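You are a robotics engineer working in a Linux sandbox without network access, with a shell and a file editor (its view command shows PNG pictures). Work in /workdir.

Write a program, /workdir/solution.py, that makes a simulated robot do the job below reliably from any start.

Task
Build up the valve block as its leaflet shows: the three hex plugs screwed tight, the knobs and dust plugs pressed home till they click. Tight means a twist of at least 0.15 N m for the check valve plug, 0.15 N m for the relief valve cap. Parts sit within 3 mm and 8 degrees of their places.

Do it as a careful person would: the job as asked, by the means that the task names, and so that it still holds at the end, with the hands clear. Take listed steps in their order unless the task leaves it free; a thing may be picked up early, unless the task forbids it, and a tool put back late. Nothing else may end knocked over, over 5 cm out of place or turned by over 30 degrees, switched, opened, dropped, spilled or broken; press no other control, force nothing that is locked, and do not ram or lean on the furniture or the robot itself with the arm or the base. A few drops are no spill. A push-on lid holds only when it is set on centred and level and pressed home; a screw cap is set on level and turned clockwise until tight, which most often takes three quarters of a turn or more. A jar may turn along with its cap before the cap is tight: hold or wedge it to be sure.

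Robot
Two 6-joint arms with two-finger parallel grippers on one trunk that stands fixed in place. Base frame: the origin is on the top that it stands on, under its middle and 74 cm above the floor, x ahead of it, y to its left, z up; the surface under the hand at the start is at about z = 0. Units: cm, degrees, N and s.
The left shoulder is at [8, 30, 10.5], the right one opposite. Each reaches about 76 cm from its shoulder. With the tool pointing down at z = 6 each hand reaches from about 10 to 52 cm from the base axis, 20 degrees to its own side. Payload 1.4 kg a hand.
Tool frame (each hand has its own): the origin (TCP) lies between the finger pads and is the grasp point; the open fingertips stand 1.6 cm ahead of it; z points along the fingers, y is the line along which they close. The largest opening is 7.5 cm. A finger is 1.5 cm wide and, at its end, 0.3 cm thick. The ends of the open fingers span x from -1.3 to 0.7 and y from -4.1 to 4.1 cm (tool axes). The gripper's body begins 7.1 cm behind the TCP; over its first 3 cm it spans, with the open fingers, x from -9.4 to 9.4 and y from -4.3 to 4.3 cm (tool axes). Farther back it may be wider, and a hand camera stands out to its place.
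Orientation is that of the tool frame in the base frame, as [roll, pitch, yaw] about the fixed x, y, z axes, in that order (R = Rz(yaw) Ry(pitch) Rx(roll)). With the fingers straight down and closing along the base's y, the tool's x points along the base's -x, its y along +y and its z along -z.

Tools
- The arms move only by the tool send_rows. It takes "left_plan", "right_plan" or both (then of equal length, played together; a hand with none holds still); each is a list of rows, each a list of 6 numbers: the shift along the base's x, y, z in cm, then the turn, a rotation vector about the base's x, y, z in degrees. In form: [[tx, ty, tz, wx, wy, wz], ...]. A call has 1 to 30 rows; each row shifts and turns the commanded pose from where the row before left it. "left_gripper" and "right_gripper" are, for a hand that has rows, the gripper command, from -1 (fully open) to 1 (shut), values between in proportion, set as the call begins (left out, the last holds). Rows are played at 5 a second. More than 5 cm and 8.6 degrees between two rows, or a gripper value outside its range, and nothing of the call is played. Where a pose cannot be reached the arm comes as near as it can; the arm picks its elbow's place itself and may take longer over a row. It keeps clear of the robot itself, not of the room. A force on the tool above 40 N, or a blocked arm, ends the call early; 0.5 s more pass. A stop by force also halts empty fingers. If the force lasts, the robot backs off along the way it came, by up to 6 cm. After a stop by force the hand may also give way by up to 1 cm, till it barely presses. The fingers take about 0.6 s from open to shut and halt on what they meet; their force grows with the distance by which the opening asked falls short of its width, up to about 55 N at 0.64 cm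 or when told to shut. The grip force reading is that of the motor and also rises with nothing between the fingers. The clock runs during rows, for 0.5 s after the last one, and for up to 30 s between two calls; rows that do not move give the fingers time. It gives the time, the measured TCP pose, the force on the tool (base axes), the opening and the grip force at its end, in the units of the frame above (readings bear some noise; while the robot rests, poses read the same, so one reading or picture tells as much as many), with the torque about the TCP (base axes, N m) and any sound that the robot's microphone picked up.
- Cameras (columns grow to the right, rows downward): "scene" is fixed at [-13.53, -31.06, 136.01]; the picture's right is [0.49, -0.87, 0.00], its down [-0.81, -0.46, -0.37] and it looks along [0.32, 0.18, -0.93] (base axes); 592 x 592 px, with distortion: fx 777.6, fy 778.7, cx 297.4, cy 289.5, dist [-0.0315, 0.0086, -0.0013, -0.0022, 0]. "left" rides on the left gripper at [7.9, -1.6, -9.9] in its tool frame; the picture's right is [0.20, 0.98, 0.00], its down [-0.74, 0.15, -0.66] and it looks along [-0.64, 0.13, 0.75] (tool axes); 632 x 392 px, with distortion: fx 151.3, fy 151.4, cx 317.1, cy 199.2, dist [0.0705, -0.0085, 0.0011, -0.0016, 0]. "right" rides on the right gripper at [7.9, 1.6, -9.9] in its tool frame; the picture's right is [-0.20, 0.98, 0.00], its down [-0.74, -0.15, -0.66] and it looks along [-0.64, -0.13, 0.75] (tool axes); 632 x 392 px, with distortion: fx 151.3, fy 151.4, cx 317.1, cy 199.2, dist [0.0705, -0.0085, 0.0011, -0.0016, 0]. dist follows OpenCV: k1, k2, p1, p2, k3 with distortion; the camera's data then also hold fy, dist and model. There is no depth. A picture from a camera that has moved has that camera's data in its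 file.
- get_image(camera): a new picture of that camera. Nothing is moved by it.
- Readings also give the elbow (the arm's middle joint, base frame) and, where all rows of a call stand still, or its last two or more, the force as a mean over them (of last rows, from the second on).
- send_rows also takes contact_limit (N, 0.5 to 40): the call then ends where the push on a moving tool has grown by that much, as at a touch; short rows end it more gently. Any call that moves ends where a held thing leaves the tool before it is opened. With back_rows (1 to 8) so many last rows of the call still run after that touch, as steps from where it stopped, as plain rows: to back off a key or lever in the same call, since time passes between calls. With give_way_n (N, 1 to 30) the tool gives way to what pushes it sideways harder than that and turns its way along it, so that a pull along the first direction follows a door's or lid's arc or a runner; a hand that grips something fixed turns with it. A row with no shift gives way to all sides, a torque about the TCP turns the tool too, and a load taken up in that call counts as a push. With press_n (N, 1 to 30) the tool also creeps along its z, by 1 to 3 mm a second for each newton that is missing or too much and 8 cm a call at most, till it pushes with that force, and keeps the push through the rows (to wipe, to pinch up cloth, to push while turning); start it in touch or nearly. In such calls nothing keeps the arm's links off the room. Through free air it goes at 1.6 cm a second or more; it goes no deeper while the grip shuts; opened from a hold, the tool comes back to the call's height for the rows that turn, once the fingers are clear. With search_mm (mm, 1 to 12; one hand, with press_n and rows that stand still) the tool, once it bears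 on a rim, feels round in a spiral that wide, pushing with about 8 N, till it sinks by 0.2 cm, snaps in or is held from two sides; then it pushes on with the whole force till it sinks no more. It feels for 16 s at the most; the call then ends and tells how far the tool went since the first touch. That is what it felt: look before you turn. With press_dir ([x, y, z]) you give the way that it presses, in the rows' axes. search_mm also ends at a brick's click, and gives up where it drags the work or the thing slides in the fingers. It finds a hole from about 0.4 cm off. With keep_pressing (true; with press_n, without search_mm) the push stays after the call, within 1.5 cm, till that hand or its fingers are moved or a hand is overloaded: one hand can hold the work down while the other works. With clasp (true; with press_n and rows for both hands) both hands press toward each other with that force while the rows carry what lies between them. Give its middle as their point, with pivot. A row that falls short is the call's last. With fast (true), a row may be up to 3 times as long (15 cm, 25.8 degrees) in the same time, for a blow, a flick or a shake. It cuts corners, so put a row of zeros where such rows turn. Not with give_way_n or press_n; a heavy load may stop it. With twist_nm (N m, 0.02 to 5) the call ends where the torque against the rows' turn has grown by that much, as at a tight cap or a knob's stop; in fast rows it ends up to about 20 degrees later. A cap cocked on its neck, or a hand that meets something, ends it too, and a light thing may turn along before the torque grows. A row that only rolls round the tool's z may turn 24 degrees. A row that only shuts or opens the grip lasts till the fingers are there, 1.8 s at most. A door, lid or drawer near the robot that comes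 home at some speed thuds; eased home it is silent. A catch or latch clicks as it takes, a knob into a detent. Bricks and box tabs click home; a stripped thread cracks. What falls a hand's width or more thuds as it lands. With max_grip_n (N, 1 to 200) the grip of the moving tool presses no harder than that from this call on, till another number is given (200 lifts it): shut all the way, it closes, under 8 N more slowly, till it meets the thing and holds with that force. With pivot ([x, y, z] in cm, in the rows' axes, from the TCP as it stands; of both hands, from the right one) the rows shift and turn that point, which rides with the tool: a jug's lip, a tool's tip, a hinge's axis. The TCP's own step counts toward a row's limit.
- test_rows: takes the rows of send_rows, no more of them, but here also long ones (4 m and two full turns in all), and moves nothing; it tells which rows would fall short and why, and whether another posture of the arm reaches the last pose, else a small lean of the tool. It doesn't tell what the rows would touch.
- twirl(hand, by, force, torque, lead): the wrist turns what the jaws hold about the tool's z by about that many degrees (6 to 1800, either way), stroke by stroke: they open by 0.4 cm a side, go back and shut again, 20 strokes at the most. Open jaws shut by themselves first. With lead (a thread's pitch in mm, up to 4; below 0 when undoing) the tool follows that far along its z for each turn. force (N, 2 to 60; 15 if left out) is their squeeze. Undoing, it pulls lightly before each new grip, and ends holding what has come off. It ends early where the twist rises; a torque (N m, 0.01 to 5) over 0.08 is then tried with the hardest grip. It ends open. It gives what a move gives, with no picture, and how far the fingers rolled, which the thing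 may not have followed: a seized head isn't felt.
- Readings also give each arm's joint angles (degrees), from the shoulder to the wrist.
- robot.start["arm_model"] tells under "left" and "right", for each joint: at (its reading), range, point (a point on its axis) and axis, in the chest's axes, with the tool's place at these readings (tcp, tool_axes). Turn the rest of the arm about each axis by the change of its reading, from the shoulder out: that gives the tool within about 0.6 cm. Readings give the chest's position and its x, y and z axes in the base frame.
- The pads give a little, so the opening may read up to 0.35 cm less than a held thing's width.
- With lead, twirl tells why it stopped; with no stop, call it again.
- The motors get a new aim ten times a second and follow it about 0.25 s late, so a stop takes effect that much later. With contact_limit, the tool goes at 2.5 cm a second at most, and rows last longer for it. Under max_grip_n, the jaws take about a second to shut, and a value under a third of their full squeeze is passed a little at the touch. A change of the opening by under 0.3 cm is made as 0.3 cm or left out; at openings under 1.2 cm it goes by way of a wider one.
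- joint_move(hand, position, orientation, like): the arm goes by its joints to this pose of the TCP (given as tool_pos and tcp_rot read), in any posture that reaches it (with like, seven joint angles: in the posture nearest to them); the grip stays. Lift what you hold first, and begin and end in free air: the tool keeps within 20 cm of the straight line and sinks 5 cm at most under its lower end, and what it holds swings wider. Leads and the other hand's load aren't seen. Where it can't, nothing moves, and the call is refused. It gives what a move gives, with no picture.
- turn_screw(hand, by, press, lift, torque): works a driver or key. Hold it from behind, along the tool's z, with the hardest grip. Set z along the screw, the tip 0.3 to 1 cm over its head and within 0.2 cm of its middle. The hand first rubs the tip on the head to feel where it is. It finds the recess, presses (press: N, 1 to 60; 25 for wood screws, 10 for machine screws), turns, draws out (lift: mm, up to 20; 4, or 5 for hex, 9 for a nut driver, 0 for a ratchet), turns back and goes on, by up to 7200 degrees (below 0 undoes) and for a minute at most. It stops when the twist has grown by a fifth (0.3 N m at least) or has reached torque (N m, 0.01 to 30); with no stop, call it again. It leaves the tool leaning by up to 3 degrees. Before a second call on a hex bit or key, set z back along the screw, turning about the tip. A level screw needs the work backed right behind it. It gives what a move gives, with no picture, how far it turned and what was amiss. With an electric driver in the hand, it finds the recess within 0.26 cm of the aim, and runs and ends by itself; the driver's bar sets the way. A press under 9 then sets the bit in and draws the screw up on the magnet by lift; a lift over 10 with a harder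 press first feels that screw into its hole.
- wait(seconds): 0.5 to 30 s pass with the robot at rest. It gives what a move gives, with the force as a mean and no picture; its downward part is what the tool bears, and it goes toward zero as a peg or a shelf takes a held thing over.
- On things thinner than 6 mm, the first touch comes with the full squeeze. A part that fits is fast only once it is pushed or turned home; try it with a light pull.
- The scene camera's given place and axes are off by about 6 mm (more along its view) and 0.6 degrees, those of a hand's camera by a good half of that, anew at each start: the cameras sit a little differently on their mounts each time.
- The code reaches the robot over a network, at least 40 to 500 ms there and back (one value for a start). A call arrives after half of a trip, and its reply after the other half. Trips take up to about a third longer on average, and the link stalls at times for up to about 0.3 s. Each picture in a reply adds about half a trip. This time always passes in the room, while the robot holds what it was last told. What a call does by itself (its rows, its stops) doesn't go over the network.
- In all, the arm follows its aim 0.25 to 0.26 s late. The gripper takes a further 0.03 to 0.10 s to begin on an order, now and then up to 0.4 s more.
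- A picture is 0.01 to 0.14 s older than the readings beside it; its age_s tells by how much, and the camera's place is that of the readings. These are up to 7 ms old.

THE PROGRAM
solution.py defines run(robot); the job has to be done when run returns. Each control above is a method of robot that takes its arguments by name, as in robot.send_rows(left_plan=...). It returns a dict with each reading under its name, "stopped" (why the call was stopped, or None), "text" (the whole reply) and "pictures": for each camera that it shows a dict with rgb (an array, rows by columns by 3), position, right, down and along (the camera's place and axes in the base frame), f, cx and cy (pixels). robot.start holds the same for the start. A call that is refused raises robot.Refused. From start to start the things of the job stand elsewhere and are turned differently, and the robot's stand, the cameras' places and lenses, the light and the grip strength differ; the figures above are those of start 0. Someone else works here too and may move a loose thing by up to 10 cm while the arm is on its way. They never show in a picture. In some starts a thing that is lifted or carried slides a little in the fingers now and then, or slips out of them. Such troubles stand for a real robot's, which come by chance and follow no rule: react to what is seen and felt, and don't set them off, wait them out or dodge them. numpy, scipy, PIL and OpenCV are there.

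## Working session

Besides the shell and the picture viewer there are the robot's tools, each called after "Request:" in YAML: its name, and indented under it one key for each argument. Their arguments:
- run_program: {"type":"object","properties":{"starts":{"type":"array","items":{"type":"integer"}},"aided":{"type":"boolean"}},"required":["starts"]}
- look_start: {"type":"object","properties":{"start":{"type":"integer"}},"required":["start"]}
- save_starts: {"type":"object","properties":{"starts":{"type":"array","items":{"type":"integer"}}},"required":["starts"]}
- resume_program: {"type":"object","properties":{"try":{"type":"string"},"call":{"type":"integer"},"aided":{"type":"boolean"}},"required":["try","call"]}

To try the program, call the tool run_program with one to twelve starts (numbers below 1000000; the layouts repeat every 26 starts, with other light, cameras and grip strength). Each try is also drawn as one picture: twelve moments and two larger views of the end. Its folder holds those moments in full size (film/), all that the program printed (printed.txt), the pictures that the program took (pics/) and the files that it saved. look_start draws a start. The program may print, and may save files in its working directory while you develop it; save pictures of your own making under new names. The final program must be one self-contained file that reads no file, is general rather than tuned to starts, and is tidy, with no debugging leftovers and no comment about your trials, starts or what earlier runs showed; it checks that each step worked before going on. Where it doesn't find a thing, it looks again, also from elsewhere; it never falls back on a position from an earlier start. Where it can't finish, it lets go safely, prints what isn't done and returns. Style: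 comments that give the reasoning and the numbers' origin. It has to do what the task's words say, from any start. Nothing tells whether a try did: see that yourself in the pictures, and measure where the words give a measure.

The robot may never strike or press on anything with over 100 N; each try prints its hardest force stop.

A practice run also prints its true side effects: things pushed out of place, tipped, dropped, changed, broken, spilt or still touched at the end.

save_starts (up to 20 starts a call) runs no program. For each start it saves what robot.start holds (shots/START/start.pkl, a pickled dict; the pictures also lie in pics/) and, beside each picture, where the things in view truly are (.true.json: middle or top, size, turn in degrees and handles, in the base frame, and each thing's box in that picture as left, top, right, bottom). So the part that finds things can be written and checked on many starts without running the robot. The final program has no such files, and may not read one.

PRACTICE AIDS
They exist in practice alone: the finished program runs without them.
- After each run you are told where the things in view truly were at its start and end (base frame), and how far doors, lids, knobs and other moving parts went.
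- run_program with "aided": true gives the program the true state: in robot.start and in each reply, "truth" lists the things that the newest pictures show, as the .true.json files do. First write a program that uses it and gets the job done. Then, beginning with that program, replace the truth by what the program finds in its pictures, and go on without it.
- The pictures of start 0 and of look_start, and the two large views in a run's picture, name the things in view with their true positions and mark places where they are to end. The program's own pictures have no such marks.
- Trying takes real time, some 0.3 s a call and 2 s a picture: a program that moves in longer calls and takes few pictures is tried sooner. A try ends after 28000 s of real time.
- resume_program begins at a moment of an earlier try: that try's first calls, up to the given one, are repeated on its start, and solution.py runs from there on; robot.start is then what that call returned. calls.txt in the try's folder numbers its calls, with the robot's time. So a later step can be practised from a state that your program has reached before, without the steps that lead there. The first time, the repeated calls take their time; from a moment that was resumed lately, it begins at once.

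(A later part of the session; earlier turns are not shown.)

```bash
cd /workdir && cat src/50_room.py && cat src/10_base.py
```

```text
# ---------------------------------------------------------------------------------------------
# What the hands must keep clear of, and ways round it
# ---------------------------------------------------------------------------------------------

TRAY_TOP = 1.8
TRAY_HALF = np.array([11.0, 9.0, TRAY_TOP])
KIT_HALF = np.array([12.1, 11.6, TRAY_TOP])  # the tray of another kit, which stands to the left
FOOT_HALF = np.array([2.1, BLOCK_HALF[1] + 2.6, 0.8])  # the block's two feet


def length(first, second):
    """Roughly how many cm the hand sweeps between two postures."""
    return norm((first - second) * [0.6, 0.6, 0.5, 0.3, 0.3, 0.15])


def box_distance(points, centre, axes, half):
    beyond = np.abs((points - centre) @ axes) - half
    return norm(np.maximum(beyond, 0)) + np.minimum(beyond.max(-1), 0)


def rod_distance(points, centre, axis, radius, half):
    along = (points - centre) @ axis
    aside = norm(points - centre - along[..., None] * axis) - radius
    along = np.abs(along) - half
    return (np.hypot(np.maximum(aside, 0), np.maximum(along, 0))
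            + np.minimum(np.maximum(aside, along), 0))


def meets_box(eye, rays, reach, centre, axes, half):
    """Which rays from the eye enter a box within that reach."""
    rays, eye = rays @ axes, (eye - centre) @ axes
    ends = np.stack([-half - eye, half - eye], -2) / np.where(rays == 0, 1e-9, rays)[..., None, :]
    enter, leave = ends.min(-2).max(-1), ends.max(-2).min(-1)
    return (enter < leave) & (leave > 0) & (enter < reach)


class Room:
    """The bench with all that stands on it, as boxes and rods."""

    def __init__(self, arms):
        self.arms = arms
        self.block = None
        self.trays = []  # (centre, axes, half sizes)
        self.kit, self.pegs = [], []
        self.parts, self.fitted = [], []  # the loose parts, and those built in
        self.surveyed = False
        # Until the leaflet is found, it is taken to be as near as it could stand.
        self.leaflets = [self.board(43.0, 0.0, 0.0, 120.0)]
        self.random = np.random.default_rng(0)

    @staticmethod
    def board(x, y, heading, half_width):
        """A leaflet on its stand, by the middle of its foot. It leans back by 18 degrees."""
        axes = turn([0, 0, heading]) @ turn([0, 18, 0])
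        half = np.array([5.0, half_width, 20.0])
        return np.array([x, y, 0]) + axes @ [half[0], 0, half[2] - 4], axes, half

    def boxes(self):
        boxes = self.trays + self.kit + self.leaflets
        if not self.surveyed:  # nothing on the bench is taller than a spool in its tray
            boxes = boxes + [(np.zeros(3), np.eye(3), np.array([99, 199, 8.3]))]
        if self.block is not None:
            middle, axes = self.block.origin, self.block.axes
            boxes = boxes + [
                (middle * [1, 1, 0], axes, np.r_[BLOCK_HALF, TOP]),
                (middle * [1, 1, 0], axes, FOOT_HALF),
                (middle + [0, -69, 0], np.eye(3), np.array([99, 20, 99])),  # the bench's end wall
                (middle + [-58, -60, 0], np.eye(3), np.array([20, 20, 99]))]  # its corner behind
        return boxes

    def level(self, point):
        """The height of what a part at that place (any stack) stands on."""
        flat = np.asarray(point) * [1, 1, 0]
        return np.max([np.zeros(flat.shape[:-1])] + [
            half[2] * (box_distance(flat, centre, axes, half) < 0)
            for centre, axes, half in self.boxes() if half[2] < 8], axis=0)

    def unclear(self, view, points, level, grey=False):
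        """Where a view cannot tell about parts that stand on that level.

        That is where something is in front, and for grey parts also where grey things are behind.
        """
        way = points - view.eye
        reach, rays = norm(way), unit(way)
        if grey:
            reach = np.maximum(reach, (level - view.eye[2]) / np.minimum(rays[..., 2], -1e-3) + 0.3)
        unclear = lookup(view.hidden, view.pixel(points)) > 0
        plates = [(arm.base, np.eye(3), np.array([3.9, 10.3, 0.5])) for arm in self.arms]
        for box in self.boxes() + plates:
            if box[2][2] > level + 0.1 and not (grey and any(box is tray for tray in self.trays)):
                unclear |= meets_box(view.eye, rays, reach, box[0], box[1], box[2] + 0.15 * grey)
        for tray in self.trays if grey and level < 1 else ():
            unclear |= meets_box(view.eye, rays, norm(way), *tray)
        for centre, radius in zip(*view.bulk):
            along = rays @ (centre - view.eye)
            unclear |= ((norm(centre - view.eye) ** 2 - along ** 2 < radius ** 2)
                        & (along > 0) & (along < reach + radius * grey))
        return unclear

    def tall(self):
        """The built-in parts that stand out of the block."""
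        return [part for part in self.fitted if part.at(part.kind.length)[2] > TOP + 0.3]

    def rods(self, skip=()):
        rods = [(np.zeros(3), UP, 5.0, 4.5), (np.array([-1.0, 0, 0]), UP, 3.0, 60.0)]  # the mast
        rods += [(arm.base, UP, 5.0, 13.5) for arm in self.arms] + self.pegs
        for part in self.parts + self.fitted:
            if part not in skip:
                rods += part.rods()
        return rods

    def clearance(self, arm, joints, opening, load=None, skip=(), now=False):
        """The least gap between the arm at these joint angles (any stack) and anything else.

        The leaflet, the wall and the robot itself are known less well and count as nearer.
        The other arm counts as folded away, unless the question is about now.
        """
        centres, radii = arm.balls(joints, opening, load)
        gap = centres[..., 2].copy()
        for box in self.boxes():
            gap = np.minimum(gap, box_distance(centres, *box) - (0.7 if box[2][2] > 15 else 0))
        low, high = centres.reshape(-1, 3).min(0) - 12, centres.reshape(-1, 3).max(0) + 12
        for rod in self.rods(skip):
            if (low[:2] < rod[0][:2]).all() and (rod[0][:2] < high[:2]).all():
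                gap = np.minimum(gap, rod_distance(centres, *rod))
        gap = (gap - radii).min(-1)
        gap = np.minimum(gap, arm.own_gap(joints) + 0.4)
        points = arm.chain(joints)[2]
        # With the wrist over the arm's own foot, the least error swings the whole arm about.
        gap = np.minimum(gap, norm((points[..., 4, :] - arm.base)[..., :2]) - 8)
        for snag in arm.snags:
            gap = np.minimum(gap, length(joints, snag) / 2 - 1.5)
        for other in self.arms:
            if other is not arm:
                for centre, radius in zip(*other.bulk(None if now else other.home)):
                    gap = np.minimum(gap, (norm(centres - centre) - radii - radius - 1.5).min(-1))
        return gap

    def route(self, arm, goal, opening, margin=1.5):
        """Joint angles to pass on the way to a goal.

        The shortest way through a net of random postures; a link is checked only once a
        shortest way uses it.
        """
        start = arm.joints

        def gaps(joints):
            return self.clearance(arm, joints, opening, arm.load, now=True)

        ends = gaps(np.array([start, goal]))

        def passable(first, second):
            count = int(length(first, second) / 1.2) + 2
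            joints = first + np.linspace(0, 1, count)[:, None] * (second - first)
            # Near either end the arm may be as close to things as it is there.
            needed = np.minimum.reduce([np.full(count, margin)] + [
                gap - 0.15 + 0.12 * length(joints, end) for gap, end in zip(ends, (start, goal))])
            return (gaps(joints) >= needed).all()

        if passable(start, goal):
            return goal[None]
        for scatter in (0.6, 1.2, 2.0):
            vias = start + self.random.uniform(-0.4, 1.4, (300, 1)).clip(0, 1) * (goal - start)
            vias = vias + self.random.normal(size=(300, 6)) * scatter * [8, 14, 14, 12, 8, 12]
            vias = np.clip(vias, *(arm.limits.T + arm.offsets + [[3], [-3]]))
            nodes = np.vstack([start, goal, vias[gaps(vias) > margin + 0.3][:70]])
            cost = length(nodes[:, None], nodes) + 4
            checked = np.zeros(cost.shape, bool)
            for _ in range(120):
                before = dijkstra(cost, indices=1, return_predecessors=True)[1]
                if before[0] < 0:
                    break
                way = [0]
                while way[-1] != 1:
                    way.append(before[way[-1]])
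                for i, j in zip(way, way[1:]):
                    if not checked[i, j] and not passable(nodes[i], nodes[j]):
                        cost[i, j] = cost[j, i] = 0
                        break
                    checked[i, j] = checked[j, i] = True
                else:
                    return nodes[way[1:]]
        raise Trouble("there is no clear way")
"""Builds up the valve block in the order of its leaflet.

Units are cm, degrees and N. A pose is a position and a rotation matrix in the base frame.
"""
import copy
import re
from collections import namedtuple
from contextlib import suppress
from functools import cache, partial
from itertools import product

import cv2
import numpy as np
from scipy.ndimage import map_coordinates
from scipy.optimize import least_squares, linear_sum_assignment
from scipy.sparse.csgraph import dijkstra
from scipy.spatial.transform import Rotation

UP = np.array([0.0, 0.0, 1.0])
DOWN = np.diag([-1.0, 1.0, -1.0])  # fingers straight down, closing along the base's y


class Trouble(Exception):
    """A step did not work; the caller may look again and try anew."""


class Dropped(Trouble):
    """A held part has left the fingers."""


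def turn(vector):
    """Rotation matrices of rotation vectors in degrees (any leading shape)."""
    vector = np.asarray(vector, float)
    flat = Rotation.from_rotvec(vector.reshape(-1, 3), degrees=True).as_matrix()
    return flat.reshape(vector.shape[:-1] + (3, 3))


def turn_of(matrix):
    """Rotation vectors in degrees of rotation matrices (any leading shape)."""
    flat = Rotation.from_matrix(matrix.reshape(-1, 3, 3)).as_rotvec(degrees=True)
    return flat.reshape(matrix.shape[:-2] + (3,))


def norm(vector):
    return np.linalg.norm(vector, axis=-1)


def unit(vector):
    return vector / (norm(vector)[..., None] + 1e-12)


def apply(matrix, vector):
    return (matrix @ np.asarray(vector, float)[..., None])[..., 0]


def transposed(matrix):
    return np.swapaxes(matrix, -1, -2)


def circle(count):
    angle = np.arange(count) * 2 * np.pi / count
    return np.c_[np.cos(angle), np.sin(angle), np.zeros(count)]


def ramp(value, low, high):
    return np.clip((value - low) / (high - low), 0, 1)


def sample(image, pixels):
    return map_coordinates(image, [pixels[..., 1], pixels[..., 0]], order=1, mode="nearest")


class View:
    """A picture with its lens and its camera's pose."""

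    # The hand lens's polynomial folds back beyond this squared radius, which is just
    # outside the picture's corners.
    FOLD = 6.5

    def __init__(self, picture):
        self.rgb = np.ascontiguousarray(picture["rgb"])
        self.eye = np.array(picture["position"], float)
        axes = np.array([picture["right"], picture["down"], picture["along"]], float).T
        self.axes = Rotation.from_matrix(axes).as_matrix()
        self.focal = np.array([picture["f"], picture.get("fy", picture["f"])], float)
        self.centre = np.array([picture["cx"], picture["cy"]], float)
        self.lens = np.array(picture.get("dist", np.zeros(5)), float)
        self.size = np.array(self.rgb.shape[1::-1])
        self.up = UP
        self.cache = {}

    def moved(self, step, pivot):
        """The same picture with the camera shifted by step[:3] and turned by step[3:]."""
        other, spin = copy.copy(self), turn(step[3:])
        other.axes = spin @ self.axes
        other.eye = pivot + spin @ (self.eye - pivot) + step[:3]
        return other

    def _bend(self, x, y):
        k1, k2, p1, p2, k3 = self.lens
        r2 = np.minimum(x * x + y * y, self.FOLD)
        gain = 1 + r2 * (k1 + r2 * (k2 + r2 * k3))
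        x, y = np.clip(x, -3, 3), np.clip(y, -3, 3)
        return gain, 2 * p1 * x * y + p2 * (r2 + 2 * x * x), p1 * (r2 + 2 * y * y) + 2 * p2 * x * y

    def pixel(self, points):
        local = (np.asarray(points, float) - self.eye) @ self.axes
        depth = np.maximum(local[..., 2], 0.05)
        x, y = local[..., 0] / depth, local[..., 1] / depth
        gain, dx, dy = self._bend(x, y)
        return np.stack([x * gain + dx, y * gain + dy], -1) * self.focal + self.centre

    def ray(self, pixels):
        bent = (np.asarray(pixels, float) - self.centre) / self.focal
        x, y = bent[..., 0], bent[..., 1]
        for _ in range(10):
            gain, dx, dy = self._bend(x, y)
            x, y = (bent[..., 0] - dx) / gain, (bent[..., 1] - dy) / gain
        return unit(np.stack([x, y, np.ones_like(x)], -1) @ self.axes.T)

    def ground(self, pixels, height):
        """Where the pixels' rays meet the level plane at that height."""
        ray = self.ray(pixels)
        return self.eye + ray * ((height - self.eye[2]) / np.minimum(ray[..., 2], -1e-3))[..., None]

    def holds(self, points, border=4):
        pixels = self.pixel(points)
        ahead = (np.asarray(points) - self.eye) @ self.axes[:, 2] > 1
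        return ahead & ((pixels >= border) & (pixels < self.size - 1 - border)).all(-1)
```

```bash
cd /workdir && cat src/40_parts.py
```

```text
# ---------------------------------------------------------------------------------------------
# The parts, and how they show in a picture
# ---------------------------------------------------------------------------------------------


def arc(radius, centre, low, high, steps=9):
    """Rings (height, radius) of a ball's zone between two latitudes."""
    angle = np.radians(np.linspace(low, high, steps))
    return list(zip(centre + radius * np.sin(angle), radius * np.cos(angle)))


def stack(*drums):
    """Cylinders (top, radius) that stand on each other."""
    feet = [0] + [top for top, _ in drums]
    return [[(foot, radius), (top, radius)] for foot, (top, radius) in zip(feet, drums)]


def coil(radius, length):
    return dict(pieces=stack((length, radius)), rests=(0, 90), reversible=True, waist=length / 2,
                hole=[(0, radius - 0.2), (length, radius - 0.2)], faint=0.35)


def torus(radius):
    cord = arc(0.28, 0.28, -90, 90, 5)
    return dict(pieces=[[(z, radius - 0.3 + r) for z, r in cord]], rests=(0,), reversible=True,
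                hole=[(z, radius - 0.3 - r) for z, r in cord], waist=0.28, width=0.5, faint=0.3,
                least=0.28, squeeze=14)


class Kind:
    """A kind of part. All are round: convex pieces, each given by rings (height, radius).

    Heights count from the part's lower end as it is built in. rests are the tilts of its axis
    at which it can lie on a level surface. The pads take it at its waist; while it stands, the
    fingertips go down to its hem, if it has one, as what is below that goes into the block.
    faint is the share of its silhouette that may fail to show its colour, and least the match
    with a picture from which it counts as seen where it is expected.
    """

    def __init__(self, name, colour, count, pieces, rests, waist, hem=None, hole=(),
                 reversible=False, faint=0.5, least=0.1, squeeze=30, width=None):
        self.name, self.colour, self.count = name, colour, count
        self.pieces = [np.array(piece, float) for piece in pieces]
        self.rings = np.vstack(self.pieces)
        self.hole = np.array(hole, float)
        self.length, self.radius = self.rings.max(0)
        self.rests, self.reversible, self.faint, self.least = rests, reversible, faint, least
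        self.waist, self.hem, self.squeeze = waist, hem, squeeze
        self.width = width or 2 * max(np.interp(waist, *piece.T, left=0, right=0)
                                      for piece in self.pieces)

    def depth(self, axis):
        """How far the part reaches below its middle when its axis points that way."""
        rise = np.asarray(axis)[..., 2:]
        return ((self.length / 2 - self.rings[:, 0]) * rise
                + self.rings[:, 1] * np.sqrt(np.maximum(1 - rise ** 2, 0))).max(-1)

    def resting_axes(self):
        axes = []
        for tilt in np.radians(self.rests):
            count = 1 if np.sin(tilt) < 0.01 else 12
            around = circle(count)[:6 if self.reversible else None]
            axes += list(np.sin(tilt) * around + np.cos(tilt) * UP)
        return axes


BALL = Kind("steel ball", "steel", 2, [arc(0.95, 0.95, -90, 90)], (0,), 0.95, faint=0.35)
POPPET = Kind("relief poppet", "yellow", 1, [[(0, 0.55), (0.6, 1.15), (1.8, 1.15)]],
              (0, 46, 90, 180), 1.2, 0.95)
CHECK_SPRING = Kind("check spring", "yellow", 2, hem=1.3, **coil(0.9, 2.0))
RELIEF_SPRING = Kind("relief spring", "red", 1, hem=1.5, **coil(1.1, 2.7))
CHECK_RING = Kind("check valve o-ring", "rubber", 2, **torus(1.65))
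RELIEF_RING = Kind("relief valve o-ring", "green", 1, **torus(1.85))
CHECK_PLUG = Kind("check valve plug", "steel", 2, stack((1.3, 0.95), (1.5, 1.8), (2.7, 1.45)),
                  (0, 55, 109, 180), 2.1, 1.75, faint=0.4)
RELIEF_CAP = Kind("relief valve cap", "yellow", 1, stack((1.3, 1.15), (1.5, 2.0), (3.2, 1.65)),
                  (0, 55, 103, 180), 2.4, 1.95)
RETURN_SPRING = Kind("return spring", "blue", 2, hem=1.15, **coil(0.7, 2.2))
SPOOL = Kind("valve spool", "steel", 2,
             stack((1.1, 0.78), (1.7, 0.45), (2.6, 0.78), (3.2, 0.45), (4.2, 0.78), (4.8, 0.45),
                   (6.55, 0.78), (7.7, 0.36)), (90,), 5.5, 4.6, faint=0.3, least=0.06)
KNOB = Kind("spool knob", "black", 2, [arc(1.4, 1.1, -52, 90)], (0,), 1.1, squeeze=50)
DUST_PLUGS = {
    colour: Kind(f"{colour} dust plug", colour, 1, stack((1.0, 0.72), (1.2, 1.2), (2.3, 0.84)),
                 (0, 64, 108, 180), 1.8, 1.45, squeeze=40)
    for colour in PORTS}
KINDS = [BALL, POPPET, CHECK_SPRING, RELIEF_SPRING, CHECK_RING, RELIEF_RING, CHECK_PLUG, RELIEF_CAP,
         RETURN_SPRING, SPOOL, KNOB, *DUST_PLUGS.values()]
RINGS = (CHECK_RING, RELIEF_RING)


def across(axis):
    """Two unit vectors square to an axis and to each other."""
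    first = unit(np.cross(axis, [1.0, 0, 0] if abs(axis[0]) < 0.8 else [0, 1.0, 0]))
    return np.array([first, np.cross(axis, first)])


def tilt_of(axis):
    return np.degrees(np.arccos(np.clip(np.asarray(axis)[..., 2], -1, 1)))


class Part:
    """A part by its middle and its axis, in the base frame or, while held, in the tool frame."""

    ROUND = circle(20)[:, :2]

    def __init__(self, kind, centre, axis=UP):
        self.kind = kind
        self.centre, self.axis = np.array(centre, float), unit(np.array(axis, float))
        # What the pictures said of it: the views, its score in them and the share of a full one.
        self.views, self.gain, self.match = [], 0.0, 0.0
        self.doubtful = False  # another pose would fit them nearly as well
        self.perched = False  # in a hole or on a peg, which fixes its height and its axis

    @property
    def seen(self):
        return self.match > self.kind.least

    def at(self, height):
        """The point of its axis at that height above its lower end."""
        return self.centre + (np.asarray(height)[..., None] - self.kind.length / 2) * self.axis

    @property
    def foot(self):
        """The height of its lowest point."""
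        return self.centre[2] - self.kind.depth(self.axis)

    def points(self, rings):
        spokes = self.ROUND @ across(self.axis)
        return self.at(rings[:, 0])[:, None] + rings[:, 1, None, None] * spokes

    def posed(self, origin, axes):
        return Part(self.kind, origin + axes @ self.centre, axes @ self.axis)

    def seen_from(self, origin, axes):
        return self.posed(-axes.T @ origin, axes.T)

    def tip(self, axis):
        """Turns it about its waist."""
        self.centre = self.at(self.kind.waist) + (self.kind.length / 2 - self.kind.waist) * axis
        self.axis = axis

    def rods(self):
        return [(self.at((piece[0, 0] + piece[-1, 0]) / 2), self.axis, piece[:, 1].max(),
                 (piece[-1, 0] - piece[0, 0]) / 2) for piece in self.kind.pieces]

    def balls(self):
        radius = min(self.kind.radius, self.kind.length / 2)
        heights = np.linspace(radius, self.kind.length - radius, 2 + int(self.kind.length / 2))
        centres = self.at(heights)
        if self.kind in RINGS:
            centres = self.points(np.array([[radius, self.kind.radius - radius]]))[0, ::2]
        return np.c_[centres, np.full(len(centres), radius)]


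def grown(image, size):
    return cv2.dilate(image, cv2.getStructuringElement(cv2.MORPH_ELLIPSE, (size, size)))


def log_colours(rgb):
    """Red over green, green over blue, and brightness, as logarithms."""
    red, green, blue = cv2.split(np.log(cv2.GaussianBlur(np.float32(rgb), (0, 0), 0.6) + 6))
    return cv2.merge([red - green, green - blue, green])


def surroundings(image):
    """The median over some 50 pixels of an image with values from 0 to 5.6."""
    coarse = cv2.resize(image * 45, None, fx=0.25, fy=0.25, interpolation=cv2.INTER_AREA)
    median = cv2.medianBlur(np.clip(coarse + 0.5, 0, 255).astype(np.uint8), 13)
    return cv2.resize(median.astype(np.float32), image.shape[::-1]) / 45


def colour_map(view, colour):
    """How surely each pixel has that colour, from 0 to 1.

    Hues count from the bench's brown in the same camera, which takes out the colour cast.
    Against that brown, wood is 0.1 yellower and anything grey has 0.45 less of both ratios.
    """
    if "maps" not in view.cache:
        warm, sunny, light = cv2.split(log_colours(view.rgb) - np.float32([*view.arm.tint, 0]))

        def trimmed(hue, excess):
            """A blurred edge lies where a channel's excess, not its ratio, is down to half."""
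            excess = np.maximum(excess, 0) * np.exp(light)
            return grown(hue, 5) * ramp(excess / (grown(excess, 5) + 1), 0.2, 0.6)

        yellow = trimmed(ramp(sunny - 0.8 * warm, 0.25, 0.55) * ramp(warm, -0.35, -0.2),
                         0.9 - np.exp(-sunny))
        maps = dict(red=trimmed(ramp(warm, 0.2, 0.5), np.exp(warm) - 1.05),
                    blue=trimmed(ramp(-sunny, 0.4, 0.65), np.exp(-sunny) - 1),
                    green=trimmed(np.minimum(ramp(-warm, 0.1, 0.35), ramp(sunny, -0.05, 0.1))
                                  * (1 - yellow), 1 - np.exp(warm)), yellow=yellow)
        # The fringe of a blue or green part passes through grey.
        plain = 1 - grown(np.maximum(maps["blue"], maps["green"]), 7)
        pale = -warm - sunny
        sheen = np.clip(surroundings(pale + 2) - 2, -0.05, 0.14)
        grey = ramp(pale - 0.8 * sheen, 0.06, 0.28) * plain
        lighter = light - surroundings(light)
        dark = ramp(-lighter, 0.3, 0.8) * plain * ramp(pale, -0.3, -0.05)
        groove = cv2.morphologyEx(light, cv2.MORPH_BLACKHAT, np.ones((9, 9), np.uint8))
        maps.update(black=np.maximum(grey * (1 - ramp(lighter, 0.1, 0.5)), dark),
                    rubber=np.maximum(ramp(groove, 0.15, 0.5) * plain * ramp(pale, -0.3, -0.1), dark),
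                    steel=grey * ramp(lighter, -0.8, -0.4),
                    pale=ramp(pale, 0.08, 0.25), wood=ramp(sunny, -0.02, 0.12))
        view.cache["maps"] = {name: np.uint8(255 * values) for name, values in maps.items()}
    return view.cache["maps"][colour] / np.float32(255)


def slopes(image):
    """Squared slopes of an image, over all its channels: with the angle doubled, and in size."""
    x, y = (np.atleast_3d(cv2.Sobel(image, cv2.CV_32F, *way, scale=1 / 8))
            for way in ((1, 0), (0, 1)))
    return (x * x - y * y).sum(2), 2 * (x * y).sum(2), (x * x + y * y).sum(2)


class Patch:
    """A small, straight-on, undistorted cut of a view round a point, to hold parts against.

    A part scores by its colour inside its silhouette and by edges along its outlines.
    """

    SLACK = 11  # cells by which a part is shifted about
    BAND = 0.5  # a cm of outline counts as much as this many square cm of colour

    def __init__(self, view, centre, half, step):
        self.view, self.step = view, step
        self.range = norm(centre - view.eye)
        self.ray = (centre - view.eye) / self.range
        self.plane = across(self.ray)
        self.half = int(half / step) + self.SLACK
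        grid = np.arange(-self.half, self.half + 1) * step
        self.points = centre + np.stack(np.meshgrid(grid, grid), -1) @ self.plane
        self.pixels = view.pixel(self.points).astype(np.float32)
        self.known = view.holds(self.points, 1).astype(np.float32)
        self.evidence = {}

    def cut(self, image):
        return cv2.remap(image, self.pixels, None, cv2.INTER_LINEAR,
                         borderMode=cv2.BORDER_REPLICATE)

    def project(self, points):
        way = points - self.view.eye
        scale = self.range / self.step / (way @ self.ray)
        return (way @ self.plane.T) * scale[..., None] + self.half

    def canvas(self):
        """A blank sheet three times as fine as the patch."""
        return np.zeros(3 * np.array(self.known.shape), np.uint8)

    def corners(self, points):
        """Points on a canvas, as OpenCV takes them."""
        return np.round((self.project(points) * 3 + 1) * 16).astype(np.int32)

    def paint(self, canvas, points, shade):
        hull = cv2.convexHull(self.corners(points).reshape(-1, 2))
        return cv2.fillConvexPoly(canvas, hull, shade, cv2.LINE_8, 4)

    def shrunk(self, canvas):
        return cv2.resize(canvas, self.known.shape, interpolation=cv2.INTER_AREA) / np.float32(100)

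    def drawing(self, part):
        """A part with its sides at 1 and the end faces that show at 2."""
        kind, canvas = part.kind, self.canvas()
        order = 1 if part.axis @ self.ray < 0 else -1
        for piece in kind.pieces[::order]:
            points = part.points(piece)[::order]
            self.paint(canvas, points, 100)
            if len(piece) < 5:  # the other pieces are rounded
                self.paint(canvas, points[-1], 200)
        if len(kind.hole):
            points = part.points(kind.hole)[::order]
            self.paint(canvas, points[-1], 100)
            canvas *= np.maximum.reduce([self.paint(np.ones_like(canvas), ring, 0)
                                         for ring in points])
        return self.shrunk(canvas)

    def gleam(self, part):
        """Where polished steel looks grey as it mirrors the room above, and not the brown bench."""
        canvas = self.canvas()
        for piece in part.kind.pieces[::1 if part.axis @ self.ray < 0 else -1]:
            points = part.points(np.vstack([piece[0] * [1, 0], piece, piece[-1] * [1, 0]]))
            beside = np.roll(points, -1, 1)
            facets = np.stack([points[:-1], beside[:-1], beside[1:], points[1:]], 2).reshape(-1, 4, 3)
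            normals = unit(np.cross(facets[:, 2] - facets[:, 0], facets[:, 3] - facets[:, 1]))
            facing = normals @ self.ray
            lit = (facing < 0) & ((self.ray - 2 * facing[:, None] * normals) @ self.view.up > 0.1)
            self.paint(canvas, points, 0)
            for facet in self.corners(facets[lit]):
                cv2.fillConvexPoly(canvas, facet, 100, cv2.LINE_8, 4)
        return self.shrunk(canvas)

    def hide(self, part):
        self.known *= 1 - grown(np.minimum(self.drawing(part), 1), 5)

    def clues(self, kind):
        """What each cell adds if it is inside the part, or on an outline that runs either way."""
        if "edges" not in self.evidence:
            along, slant, size = slopes(log_colours(self.cut(self.view.rgb)))
            scale = grown(size, 5) + (0.35 * self.step) ** 2
            sure = 1 - grown(1 - self.known, 3)
            self.evidence["edges"] = [along / scale * sure, slant / scale * sure, -0.15 * sure]
        if kind not in self.evidence:
            share = (self.cut(colour_map(self.view, kind.colour)) - kind.faint) * self.known
            self.evidence[kind] = cv2.merge([share] + self.evidence["edges"]) * self.step ** 2
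        return self.evidence[kind]

    def scores(self, part):
        """The part's score at each shift by whole cells, and the most that it could score."""
        kind = part.kind
        drawing = self.drawing(part)
        coloured = self.gleam(part) if kind.colour == "steel" else drawing
        along, slant, size = slopes(cv2.GaussianBlur(drawing, (0, 0), 0.5))
        weight = self.BAND / self.step * np.minimum(np.sqrt(size), 0.4) / (size + 1e-6)
        shape = cv2.merge([np.minimum(coloured, 1), along * weight, slant * weight, size * weight])
        inner = slice(self.SLACK, -self.SLACK)
        most = (shape * self.known[..., None]).sum((0, 1)) @ [1 - kind.faint, 0, 0, 0.5]
        return (cv2.matchTemplate(self.clues(kind), shape[inner, inner], cv2.TM_CCORR),
                most * self.step ** 2)


def best_place(patches, part, shifts):
    """The part, moved by that one of the shifts at which it scores best in all patches."""
    total, most = np.zeros(len(shifts)), 1e-3
    for patch in patches:
        scores, full = patch.scores(part)
        if len(patches) > 1:  # views from far apart agree only to about 0.2 cm
            scores = (scores + 2 * grown(scores, 5)) / 3
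        moves = patch.project(part.centre + shifts) - patch.project(part.centre) + patch.SLACK
        total += map_coordinates(scores, moves.T[::-1], order=3, mode="nearest")
        most += full
    found = Part(part.kind, part.centre + shifts[total.argmax()], part.axis)
    found.views = [patch.view for patch in patches]
    found.gain, found.match = total.max() / len(patches), total.max() / most
    return found


def square(half, step):
    """Level shifts that fill a square."""
    steps = np.arange(-half, half + step / 2, step)
    return np.array([[x, y, 0] for x in steps for y in steps])
```

```bash
cd /workdir && cat src/20_arm.py
```

```text
# ---------------------------------------------------------------------------------------------
# The hand and the arm
# ---------------------------------------------------------------------------------------------

TIP = 1.6  # the fingertips stand this far ahead of the TCP
WIDE = 7.5  # the largest opening
# A finger's shape, measured in pictures of the hand: tool z, back edge x, thickness.
# Its front edge is straight.
FINGER = np.array([
    [1.6, -0.45, 0.21], [0.5, -1.35, 0.39], [-0.5, -2.22, 0.53], [-1.5, -3.09, 0.74],
    [-3.0, -4.5, 1.34], [-4.3, -6.4, 1.84], [-5.5, -9.4, 2.6], [-7.0, -9.4, 2.8]])
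FRONT = 0.66


def finger_at(z):
    """Back edge and thickness of a finger at that tool z."""
    return (np.interp(-z, -FINGER[:, 0], FINGER[:, 1]), np.interp(-z, -FINGER[:, 0], FINGER[:, 2]))


def fingertips(opening):
    """The corners with which the fingertips touch, in the tool frame."""
    return np.array([[x, sign * (opening / 2 + 0.1), TIP + 0.15]
                     for x in (FRONT, FINGER[0, 1]) for sign in (-1, 1)])


@cache
def hand_balls(side):
    """Balls that fill the shut hand: x, y, z, radius, and the share of the opening added to y.

    The fingertips touch 0.15 cm before they seem to. Away from them the balls are padded, as
    the hand's lean is known less well there.
    """
    fingers = []
    for z in (TIP, 1.1, 0.4, -0.3, -1.1, -2.0, -3.0, -4.2, -5.6):
        back, thick = finger_at(z)
        radius = max(thick / 2, 0.15)
        count = int(np.clip((FRONT - back) / (0.5 + radius), 2, 5)) + 1
        for x, sign in product(np.linspace(FRONT - radius, back + radius, count), (-1, 1)):
            fingers.append([x, sign * radius, z, radius + 0.04 * (TIP - z), sign / 2])
    body = [[x, y, -8.0, 1.7] for x in (-0.4, -3.0, -5.8, -8.4) for y in (-3.5, 0, 3.5)]
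    body += [[-4.4, 0, -11.5, 3.5], [-4.4, 0, -15.0, 3.5], [-8.0, 0, -9.8, 2.2]]
    body += [[7.9, -1.6 * side, -10.5, 2.1], [4.8, -1.1 * side, -11.2, 1.2],
             [2.0, -0.6 * side, -11.4, 1.2]]  # the camera and its stalk
    return np.array(fingers + [ball + [0] for ball in body])


class Arm:
    """One arm: its kinematics, and moves that make up for its soft, sticky joints.

    Joint angles here are the true ones: the motors' readings plus offsets found by camera.
    """

    # A link comes to rest this far short of its command (degrees, measured on free moves).
    # Most of that is friction, which the motor's reading shows; the backlash it does not show.
    PLAY = np.array([0.45, 0.85, 0.97, 0.68, 0.73, 0.62])
    LEADS = np.array([PLAY, -PLAY])  # what commands add to rising and to falling angles
    BACKLASH = np.array([0.14, 0.01, 0.04, 0.04, 0.1, 0.06])
    STIFFNESS = np.array([80.0, 80, 80, 10, 10, 10])  # N m a radian, from torque and trail
    FRICTION = 7.5  # N: the most that the force reads in free air; of that, 2.5 N are upward
    LEVER = 15.0  # cm that weigh as much as a radian in the inverse kinematics

    def __init__(self, robot, hand):
        self.robot, self.hand = robot, hand
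        self.side = 1 if hand == "left" else -1
        model = robot.start["arm_model"][hand]
        self.used = [i for i, (low, high) in enumerate(model["range"]) if high > low]
        chest = np.array(robot.start["chest position"])
        self.rest = np.array(model["at"])[self.used]
        self.limits = np.array(model["range"])[self.used]
        self.points = np.array(model["point"])[self.used] + chest
        self.spindles = unit(np.array(model["axis"])[self.used])
        self.crosses = np.array([np.cross(np.eye(3), axis) for axis in self.spindles])
        self.rest_point = np.array(model["tcp"]) + chest
        self.rest_axes = Rotation.from_matrix(np.array(model["tool_axes"]).T).as_matrix()
        self.base = self.points[0] * [1, 1, 0]
        # In this posture the arm is folded over its own foot, out of the other's way.
        self.home = np.array([-18.0 * self.side - 12, -25, 100, 80, 90, 0])
        self.offsets = np.zeros(6)
        self.shift = np.zeros(3)  # of the whole arm, in the base frame
        self.local = np.zeros(3)  # the part of that shift which holds only where the hand is now
        self.mount = np.zeros(6)  # the camera's shift and turn off its nominal mount
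        self.motors = self.rest.copy()
        self.load, self.held_width = None, 0.0  # the part in the fingers, posed in the tool frame
        self.heard = ""
        self.orders = {}  # what the next call is to set
        self.snags = []  # postures in which something unforeseen has held it up
        self.read(robot.start)
        self.command = self.raw.copy()  # the commanded pose, as joint angles
        self.leads = self.LEADS.copy()
        self.lens = View(robot.start["pictures"][hand])
        self.given_axes = self.read_axes.T @ self.lens.axes
        # The mount as the robot's description gives it.
        self.nominal_eye = np.array([7.9, -1.62 * self.side, -9.91])

    # -- kinematics

    def chain(self, joints):
        """The TCP's pose and each joint's point and axis, for any stack of joint angles."""
        angle = np.radians(np.asarray(joints, float) - self.rest)[..., None, None]
        spin = np.broadcast_to(np.eye(3), angle.shape[:-3] + (3, 3))
        shift = np.broadcast_to(self.shift, angle.shape[:-3] + (3,))
        points, axes = [], []
        for i, (point, cross) in enumerate(zip(self.points, self.crosses)):
            points.append(spin @ point + shift)
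            axes.append(spin @ self.spindles[i])
            part = angle[..., i, :, :]
            spin = spin @ (np.eye(3) + np.sin(part) * cross + (1 - np.cos(part)) * (cross @ cross))
            shift = points[-1] - spin @ point
        return (spin @ self.rest_point + shift, spin @ self.rest_axes,
                np.stack(points, -2), np.stack(axes, -2))

    def pose(self, joints=None):
        return self.chain(self.joints if joints is None else joints)[:2]

    @property
    def joints(self):
        return self.motors + self.offsets

    def solve(self, point, axes, seed=None, margin=2.5, rounds=14):
        """Joint angles for poses (any stack), and whether each pose is reached.

        The margin to the joints' ends leaves room for the play that commands add.
        """
        point, axes = np.asarray(point, float), np.asarray(axes, float)
        shape = np.broadcast_shapes(point.shape[:-1], axes.shape[:-2])
        low, high = self.limits.T + self.offsets + np.array([[margin], [-margin]])
        if seed is None:
            seed = self._seed(np.broadcast_to(point, shape + (3,)), axes)
        joints = np.broadcast_to(seed, shape + (6,)).copy()
        for count in range(rounds + 1):
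            now, now_axes, points, spindles = self.chain(joints)
            twist = np.radians(turn_of(axes @ transposed(now_axes))) * self.LEVER
            error = np.concatenate([point - now, twist], -1)
            if count == rounds or norm(error).max() < 0.002:
                break
            rows = np.concatenate([np.cross(spindles, now[..., None, :] - points),
                                   spindles * self.LEVER], -1)
            step = np.degrees(np.linalg.solve(rows @ transposed(rows) + 0.2 * np.eye(6),
                                              rows @ error[..., None])[..., 0])
            step *= np.minimum(1, 30 / (np.abs(step).max(-1, keepdims=True) + 1e-9))
            joints = np.clip(joints + step, low, high)
        return joints, norm(error) < 0.03

    def _seed(self, point, axes):
        """The rest posture, swung toward the wrist's place and rolled to the wanted heading."""
        wrist = point + apply(axes, self.rest_axes.T @ (self.points[4] * [0, 0, 1]
                              + self.points[5] * [1, 1, 0] - self.rest_point)) - self.base
        swing = np.degrees(np.arctan2(wrist[..., 1], wrist[..., 0]))
        change = axes @ self.rest_axes.T
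        heading = np.degrees(np.arctan2(change[..., 1, 0] - change[..., 0, 1],
                                        change[..., 0, 0] + change[..., 1, 1]))
        seed = np.broadcast_to(self.rest, swing.shape + (6,)).copy()
        seed[..., 0] += swing * np.sign(self.spindles[0, 2])
        seed[..., 5] += ((heading - swing + 180) % 360 - 180) * np.sign(self.spindles[5, 2])
        return seed

    def balls(self, joints, opening, load=None):
        """Centres and radii of balls that fill the hand, its load, the wrist and the forearm."""
        point, axes, points, _ = self.chain(joints)
        local = hand_balls(self.side)
        if load is not None:
            local = np.vstack([local, np.pad(load.balls(), [(0, 0), (0, 1)])])
        spread = np.multiply.outer(opening, local[:, 4:]) * axes[..., None, :, 1]
        centres = point[..., None, :] + local[:, :3] @ transposed(axes) + spread
        elbow, wrist = points[..., 2, :], points[..., 3, :]
        links = np.stack([points[..., 4, :], wrist, (2 * wrist + elbow) / 3,
                          (wrist + 2 * elbow) / 3, elbow], -2)
        return np.concatenate([centres, links], -2), np.r_[local[:, 3], 4.5, 5.5, 4.0, 4.0, 5.5]

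    def own_gap(self, joints):
        """How far the hand is from where the robot stops it short of its own body.

        The robot's padded shapes, as fitted to the answers of test_rows; good to 0.7 cm.
        """
        point, axes, points, _ = self.chain(joints)
        balls = np.array([[8.5, -2.0 * self.side, -12.0, 2.8], [-9.0, 0, -17.5, 2.5]] + [
            [x, sign * y, z, radius] for sign in (-1, 1) for x, y, z, radius in (
                (-0.6, 5.2, -6.1, 2.9), (-7.2, 4.5, -6.1, 3.5), (-0.4, 3.6, -0.7, 2.8))])
        centres = point[..., None, :] + balls[:, :3] @ transposed(axes)
        gaps = []
        rods = [(points[..., 1, None, :], points[..., 2, None, :], 3.5),
                (np.array([-0.6, 0, 0]), np.array([-0.6, 0, 4.7]), 4.3)]
        for base in (self.base, self.base * [1, -1, 1]):
            rods.append((base + [0, -7, 4.2], base + [0, 7, 4.2], 3.1))
        for start, end, radius in rods:
            share = ((centres - start) * (end - start)).sum(-1) / norm(end - start) ** 2
            nearest = start + np.clip(share, 0, 1)[..., None] * (end - start)
            gaps.append((norm(centres - nearest) - radius - balls[:, 3]).min(-1))
        return np.min(gaps, axis=0)

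    @property
    def folded(self):
        return np.abs(self.joints - self.home).max() < 6

    def bulk(self, joints=None):
        """A few big balls round the whole arm, for the other arm to avoid."""
        point, axes, points, _ = self.chain(self.joints if joints is None else joints)
        hand = point + np.array([[-1, 0, -2], [-5, 0, -7], [-4.4, 0, -14], [7, 0, -10.5]]) @ axes.T
        share = np.linspace(0, 1, 6)[:, None]
        links = [points[i] + share * (points[i + 1] - points[i]) for i in (1, 2)]
        foot = self.base + [[0, 0, 1], [0, 0, 5]]
        return np.vstack([hand, foot] + links), np.r_[5.5, 6.5, 5, 3, np.full(14, 5.0)]

    # -- readings and pictures

    def read(self, reply):
        self.reply = reply
        self.width = reply[self.hand + "_width"]
        self.force = np.array(reply[self.hand + "_wrist_force"])
        self.heard += reply.get("heard") or ""
        self.read_axes = Rotation.from_euler("xyz", reply[self.hand + "_tcp_rot"],
                                             degrees=True).as_matrix()
        # The TCP's reading has finer digits than the joints' readings.
        seed = np.array(reply[self.hand + "_joint angles"])[self.used]
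        self.raw = self.solve(reply[self.hand + "_tool_pos"] + self.shift, self.read_axes, seed,
                              margin=-20, rounds=3)[0]
        self.motors = np.clip(self.motors, self.raw - self.BACKLASH, self.raw + self.BACKLASH)

    def correct(self, error):
        """Takes in that the hand is really that far from where it was thought to be."""
        self.shift, self.local = self.shift + error, self.local + error

    def camera(self, joints, mount=None):
        """The hand camera's pose at these joint angles."""
        mount = self.mount if mount is None else mount
        point, axes = self.pose(joints)
        eye = self.nominal_eye + self.given_axes @ mount[:3]
        return point + axes @ eye, axes @ self.given_axes @ turn(mount[3:])

    def view_from(self, joints):
        """A view without a picture, to work out what the camera would see from there."""
        view = copy.copy(self.lens)
        view.eye, view.axes = self.camera(joints)
        return view

    def in_tool(self, view, mount=None):
        """The same picture with the camera posed in the tool frame."""
        mount = self.mount if mount is None else mount
        local = copy.copy(view)
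        local.eye = self.nominal_eye + self.given_axes @ mount[:3]
        local.axes = self.given_axes @ turn(mount[3:])
        local.up = self.pose()[1][2]
        return local

    def picture(self):
        view = View(self.robot.get_image(camera=self.hand)["pictures"][self.hand])
        # The wrist creeps on after a move; the picture's own axes tell how far.
        _, axes, _, spindles = self.chain(self.raw)
        creep = turn_of(view.axes @ (axes @ self.given_axes).T)
        self.raw[3:] += np.linalg.lstsq(spindles[3:].T, creep, rcond=0.05)[0]
        self.motors = np.clip(self.motors, self.raw - self.BACKLASH, self.raw + self.BACKLASH)
        view.arm, view.motors, view.opening = self, self.motors.copy(), self.width
        view.eye, view.axes = self.camera(self.joints)
        return view

    # -- moves

    def send(self, rows, opening=None, **options):
        if opening is not None:
            options[self.hand + "_gripper"] = float(np.clip(1 - 2 * opening / WIDE, -1, 1))
        options[self.hand + "_plan"] = [[round(float(v), 4) for v in row] for row in rows]
        try:
            self.read(self.robot.send_rows(**options, **self.orders))
            self.orders = {}
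        except self.robot.Refused as refusal:
            raise Trouble(f"the robot refused a move: {refusal}") from refusal
        if self.reply["stopped"]:  # the robot then takes the measured pose as its command
            self.command = self.raw.copy()
        if self.load is not None and ("left the tool" in (self.reply["stopped"] or "")
                                      or self.width < 0.4 * self.held_width):
            raise Dropped(f"the {self.load.kind.name} has left the fingers")
        return self.reply

    def hold(self, rows, opening=None):
        self.send(np.zeros((rows, 6)), opening)

    def shut(self, squeeze, opening=0.0):
        self.orders = dict(max_grip_n=squeeze)
        self.hold(7, opening)

    def let_go(self, opening):
        """Opens the fingers. Rubber would spring out of a firm grip, so that is eased first."""
        eased = self.load is not None and self.load.kind in RINGS
        self.load = None
        if eased:
            self.shut(2)
        self.hold(4, opening)
        self.orders = dict(max_grip_n=200)  # lifts the limit, but only once the fingers are off

    def rows_through(self, commands):
        """Rows that lead from the commanded pose through these commanded joint angles."""
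        points, axes = self.pose(np.vstack([self.command, commands]))
        return np.c_[np.diff(points, axis=0), turn_of(axes[1:] @ transposed(axes[:-1]))]

    def follow(self, path, speed=20.0, rest=2, opening=None, free=True, **options):
        """Goes through these joint angles at up to that speed (cm/s).

        Each joint is commanded past its goal by its lead, the way it is going. A free move,
        which is to touch nothing, shows what the leads are in that posture. Tells whether the
        hand got there.
        """
        path, commands = np.vstack([self.joints, path]), [self.command]
        far = np.abs(path[-1] - path[0]).max() > 8
        if far:  # what was learnt here says little about there
            self.leads = 0.4 * self.leads + 0.6 * self.LEADS
        for start, goal in zip(path, path[1:]):
            heading = np.sign(goal - start) * (np.abs(goal - start) > 0.04)
            lead = np.choose(heading.astype(int), [self.leads.mean(0), *self.leads], mode="wrap")
            count = self.row_count(start, goal, min(speed / 5, 3.6), 6.0)
            aims = np.clip(np.linspace(start, goal, count + 1)[1:] - self.offsets + lead,
                           *(self.limits.T + [[0.3], [-0.3]]))
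            count = self.row_count(commands[-1], aims[0], 4.8, 8.4)  # a row's limits: 5 and 8.6
            commands += [*np.linspace(commands[-1], aims[0], count + 1)[1:], *aims[1:]]
        commands, short = commands[1:] + commands[-1:] * rest, False
        while commands and not short:
            batch, commands = commands[:30], commands[30:]
            rows, self.command = self.rows_through(batch), batch[-1]
            if self.send(rows, opening, **options)["stopped"]:
                return False
            short = "out of reach" in self.reply["text"]
        if short:  # the robot has taken its command back to what it can reach
            self.command = np.clip(self.command, self.motors - self.PLAY, self.motors + self.PLAY)
        if short or free and norm(self.force) > self.FRICTION:
            return norm(self.pose()[0] - self.pose(goal)[0]) < (0.9 if short and far else 0.5)
        if free and far and rest:
            self.check_command(heading * (np.abs(goal - start) > 2))
        if free and rest >= 3:
            self.learn(heading, heading * (self.joints - start) > 0.03)
        return True

    def row_count(self, start, goal, shift, swing):
        """How many rows of at most that shift and swing lead from one posture to another."""
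        points, axes = self.pose(np.linspace(start, goal, 9))
        return 1 + int(8 * max(norm(np.diff(points, axis=0)).max() / shift,
                               norm(turn_of(axes[1:] @ transposed(axes[:-1]))).max() / swing))

    def check_command(self, heading):
        """Sets the reckoned command right by how the joints trail it after a long move.

        Rows are only steps, and under load the robot may ease its command without telling.
        Up to 0.6 cm of a mismatch is more likely the ripple of the joints' friction.
        """
        trail = self.command - self.motors
        excess = trail - np.where(heading, heading * self.PLAY, trail.clip(-self.PLAY, self.PLAY))
        mismatch = norm(self.pose(self.command)[0] - self.pose(self.command - excess)[0])
        self.command = self.command - excess * (0.12 + 0.78 * ramp(mismatch, 0.6, 1.3))

    def learn(self, heading, moved):
        """Takes how far the joints trail now as their leads; one that stuck needs more."""
        trail = self.command - self.motors
        for leads, sign in zip(self.leads, (1, -1)):
            leads += (heading == sign) * np.where(moved, 0.7 * (trail - leads), 0.12 * sign)
        # The dead band cannot be much narrower or wider than it usually is, nor far off.
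        excess = self.leads[0] - self.leads[1]
        excess -= np.clip(excess, 1.2 * self.PLAY, 3.2 * self.PLAY)
        self.leads += excess * [-1 * (heading < 0), 1 * (heading > 0)]
        self.leads = np.clip(self.leads, self.LEADS - 1.3, self.LEADS + 1.3)

    def line(self, point, axes, seed=None):
        """Joint angles along the straight way to a pose, or None where it leaves the reach."""
        seed = self.joints if seed is None else seed
        start, start_axes = self.pose(seed)
        swing = turn_of(axes @ start_axes.T)
        count = int(max(norm(point - start) / 1.5, norm(swing) / 10)) + 1
        share = np.arange(1, count + 1)[:, None] / count
        path, reached = self.solve(start + share * (point - start),
                                   turn(share * swing) @ start_axes, seed, margin=0.8)
        return path if reached.all() else None

    def slide(self, point, axes, **options):
        path = self.line(point, axes)
        if path is None:
            raise Trouble("the pose is out of reach")
        return self.follow(path, **options)

    def miss(self, point, axes, spot):
        """How far a spot of the tool is from where that pose puts it, and the angle left."""
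        now, now_axes = self.pose()
        return point + axes @ spot - now - now_axes @ spot, norm(turn_of(axes @ now_axes.T))

    def rise(self, height):
        """Goes up by that much along the fingers' faces, or as far as the reach allows."""
        point, axes = self.pose()
        way = unit(UP - axes[2, 1] * axes[:, 1])
        for share in (1, 0.7, 0.4):
            path = self.line(point + share * height * way, axes)
            if path is not None:
                return self.follow(path, speed=6.0, rest=2, free=False)
        return False

    def feel(self, step, depth, firm=False):
        """Goes down by steps till something bears the tool; gives the pose at that touch.

        Friction can feign a light touch, so a firm one has to last through one more step.
        """
        (point, axes), touch = self.pose(), None
        for drop in np.arange(step, depth + 1.2, step):
            before = self.pose()[0][2]
            if touch is None and before < point[2] - depth:
                break
            self.slide(point - drop * UP, axes, speed=3.0, rest=2, free=False)
            stuck = before - self.pose()[0][2] < 0.4 * step
            if self.force[2] <= (3.5 if stuck else self.FRICTION):
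                touch = None
            elif firm and touch is None and self.force[2] < 9:
                touch = self.pose()
            else:
                return touch or self.pose()
        return touch

    def push(self, joints, force):
        """Presses straight down from that posture, by bending each joint for its own share."""
        point, _, points, spindles = self.chain(joints)
        torques = np.cross(spindles, point - points) @ (-force * UP) / 100
        return self.follow([joints + np.degrees(torques / self.STIFFNESS)], speed=3.0, free=False)

    def settle(self, point, axes, within=0.07, spot=(0, 0, TIP), height=0.25):
        """Brings a spot of the tool onto the vertical through where that pose puts it.

        The last tenths of a millimetre are made with the wrist alone, whose lever is short.
        """
        spot = np.asarray(spot, float)
        for _ in range(6):
            off, angle = self.miss(point, axes, spot)
            if norm(off[:2]) > 0.35 or abs(off[2]) > height or angle > 2:
                moved = self.slide(point, axes, speed=5.0, rest=3)
            elif norm(off[:2]) > within:
                now, now_axes, points, spindles = self.chain(self.joints)
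                ease = np.array([0.25, 0.05, 0.05, 1.0, 1.0, 0.3])
                pull = np.cross(spindles, now + now_axes @ spot - points)[:, :2].T * ease
                step = np.degrees(ease * (np.linalg.pinv(pull) @ off[:2]))
                moved = self.follow([self.joints + step], rest=3)
            else:
                return True
            if not moved:
                break
        return False

    def can_reach(self, path, slack=0.6, sink=0.6):
        """Whether the robot lets the hand pass these postures, with room round the last one.

        It knows best where it would meet its own body, so it is asked wherever that is near.
        """
        path = np.asarray(path)
        point, axes = self.pose(path[-1])
        around = self.solve(point + slack * circle(4) - sink * UP, axes, path[-1], margin=0)[0]
        path = np.vstack([path, around])
        if self.own_gap(path).min() > 1.6:
            return True
        way_there = np.linspace(self.joints, path[0], 6)[1:-1]
        rows = self.rows_through(np.vstack([way_there, path]) - self.offsets)
        text = self.robot.test_rows(**{self.hand + "_plan": rows.round(3).tolist()})["text"]
        short = re.findall(r"\d+", text.split("(")[0]) if "fall short" in text else []
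        return all(int(row) <= len(way_there) for row in short)
```

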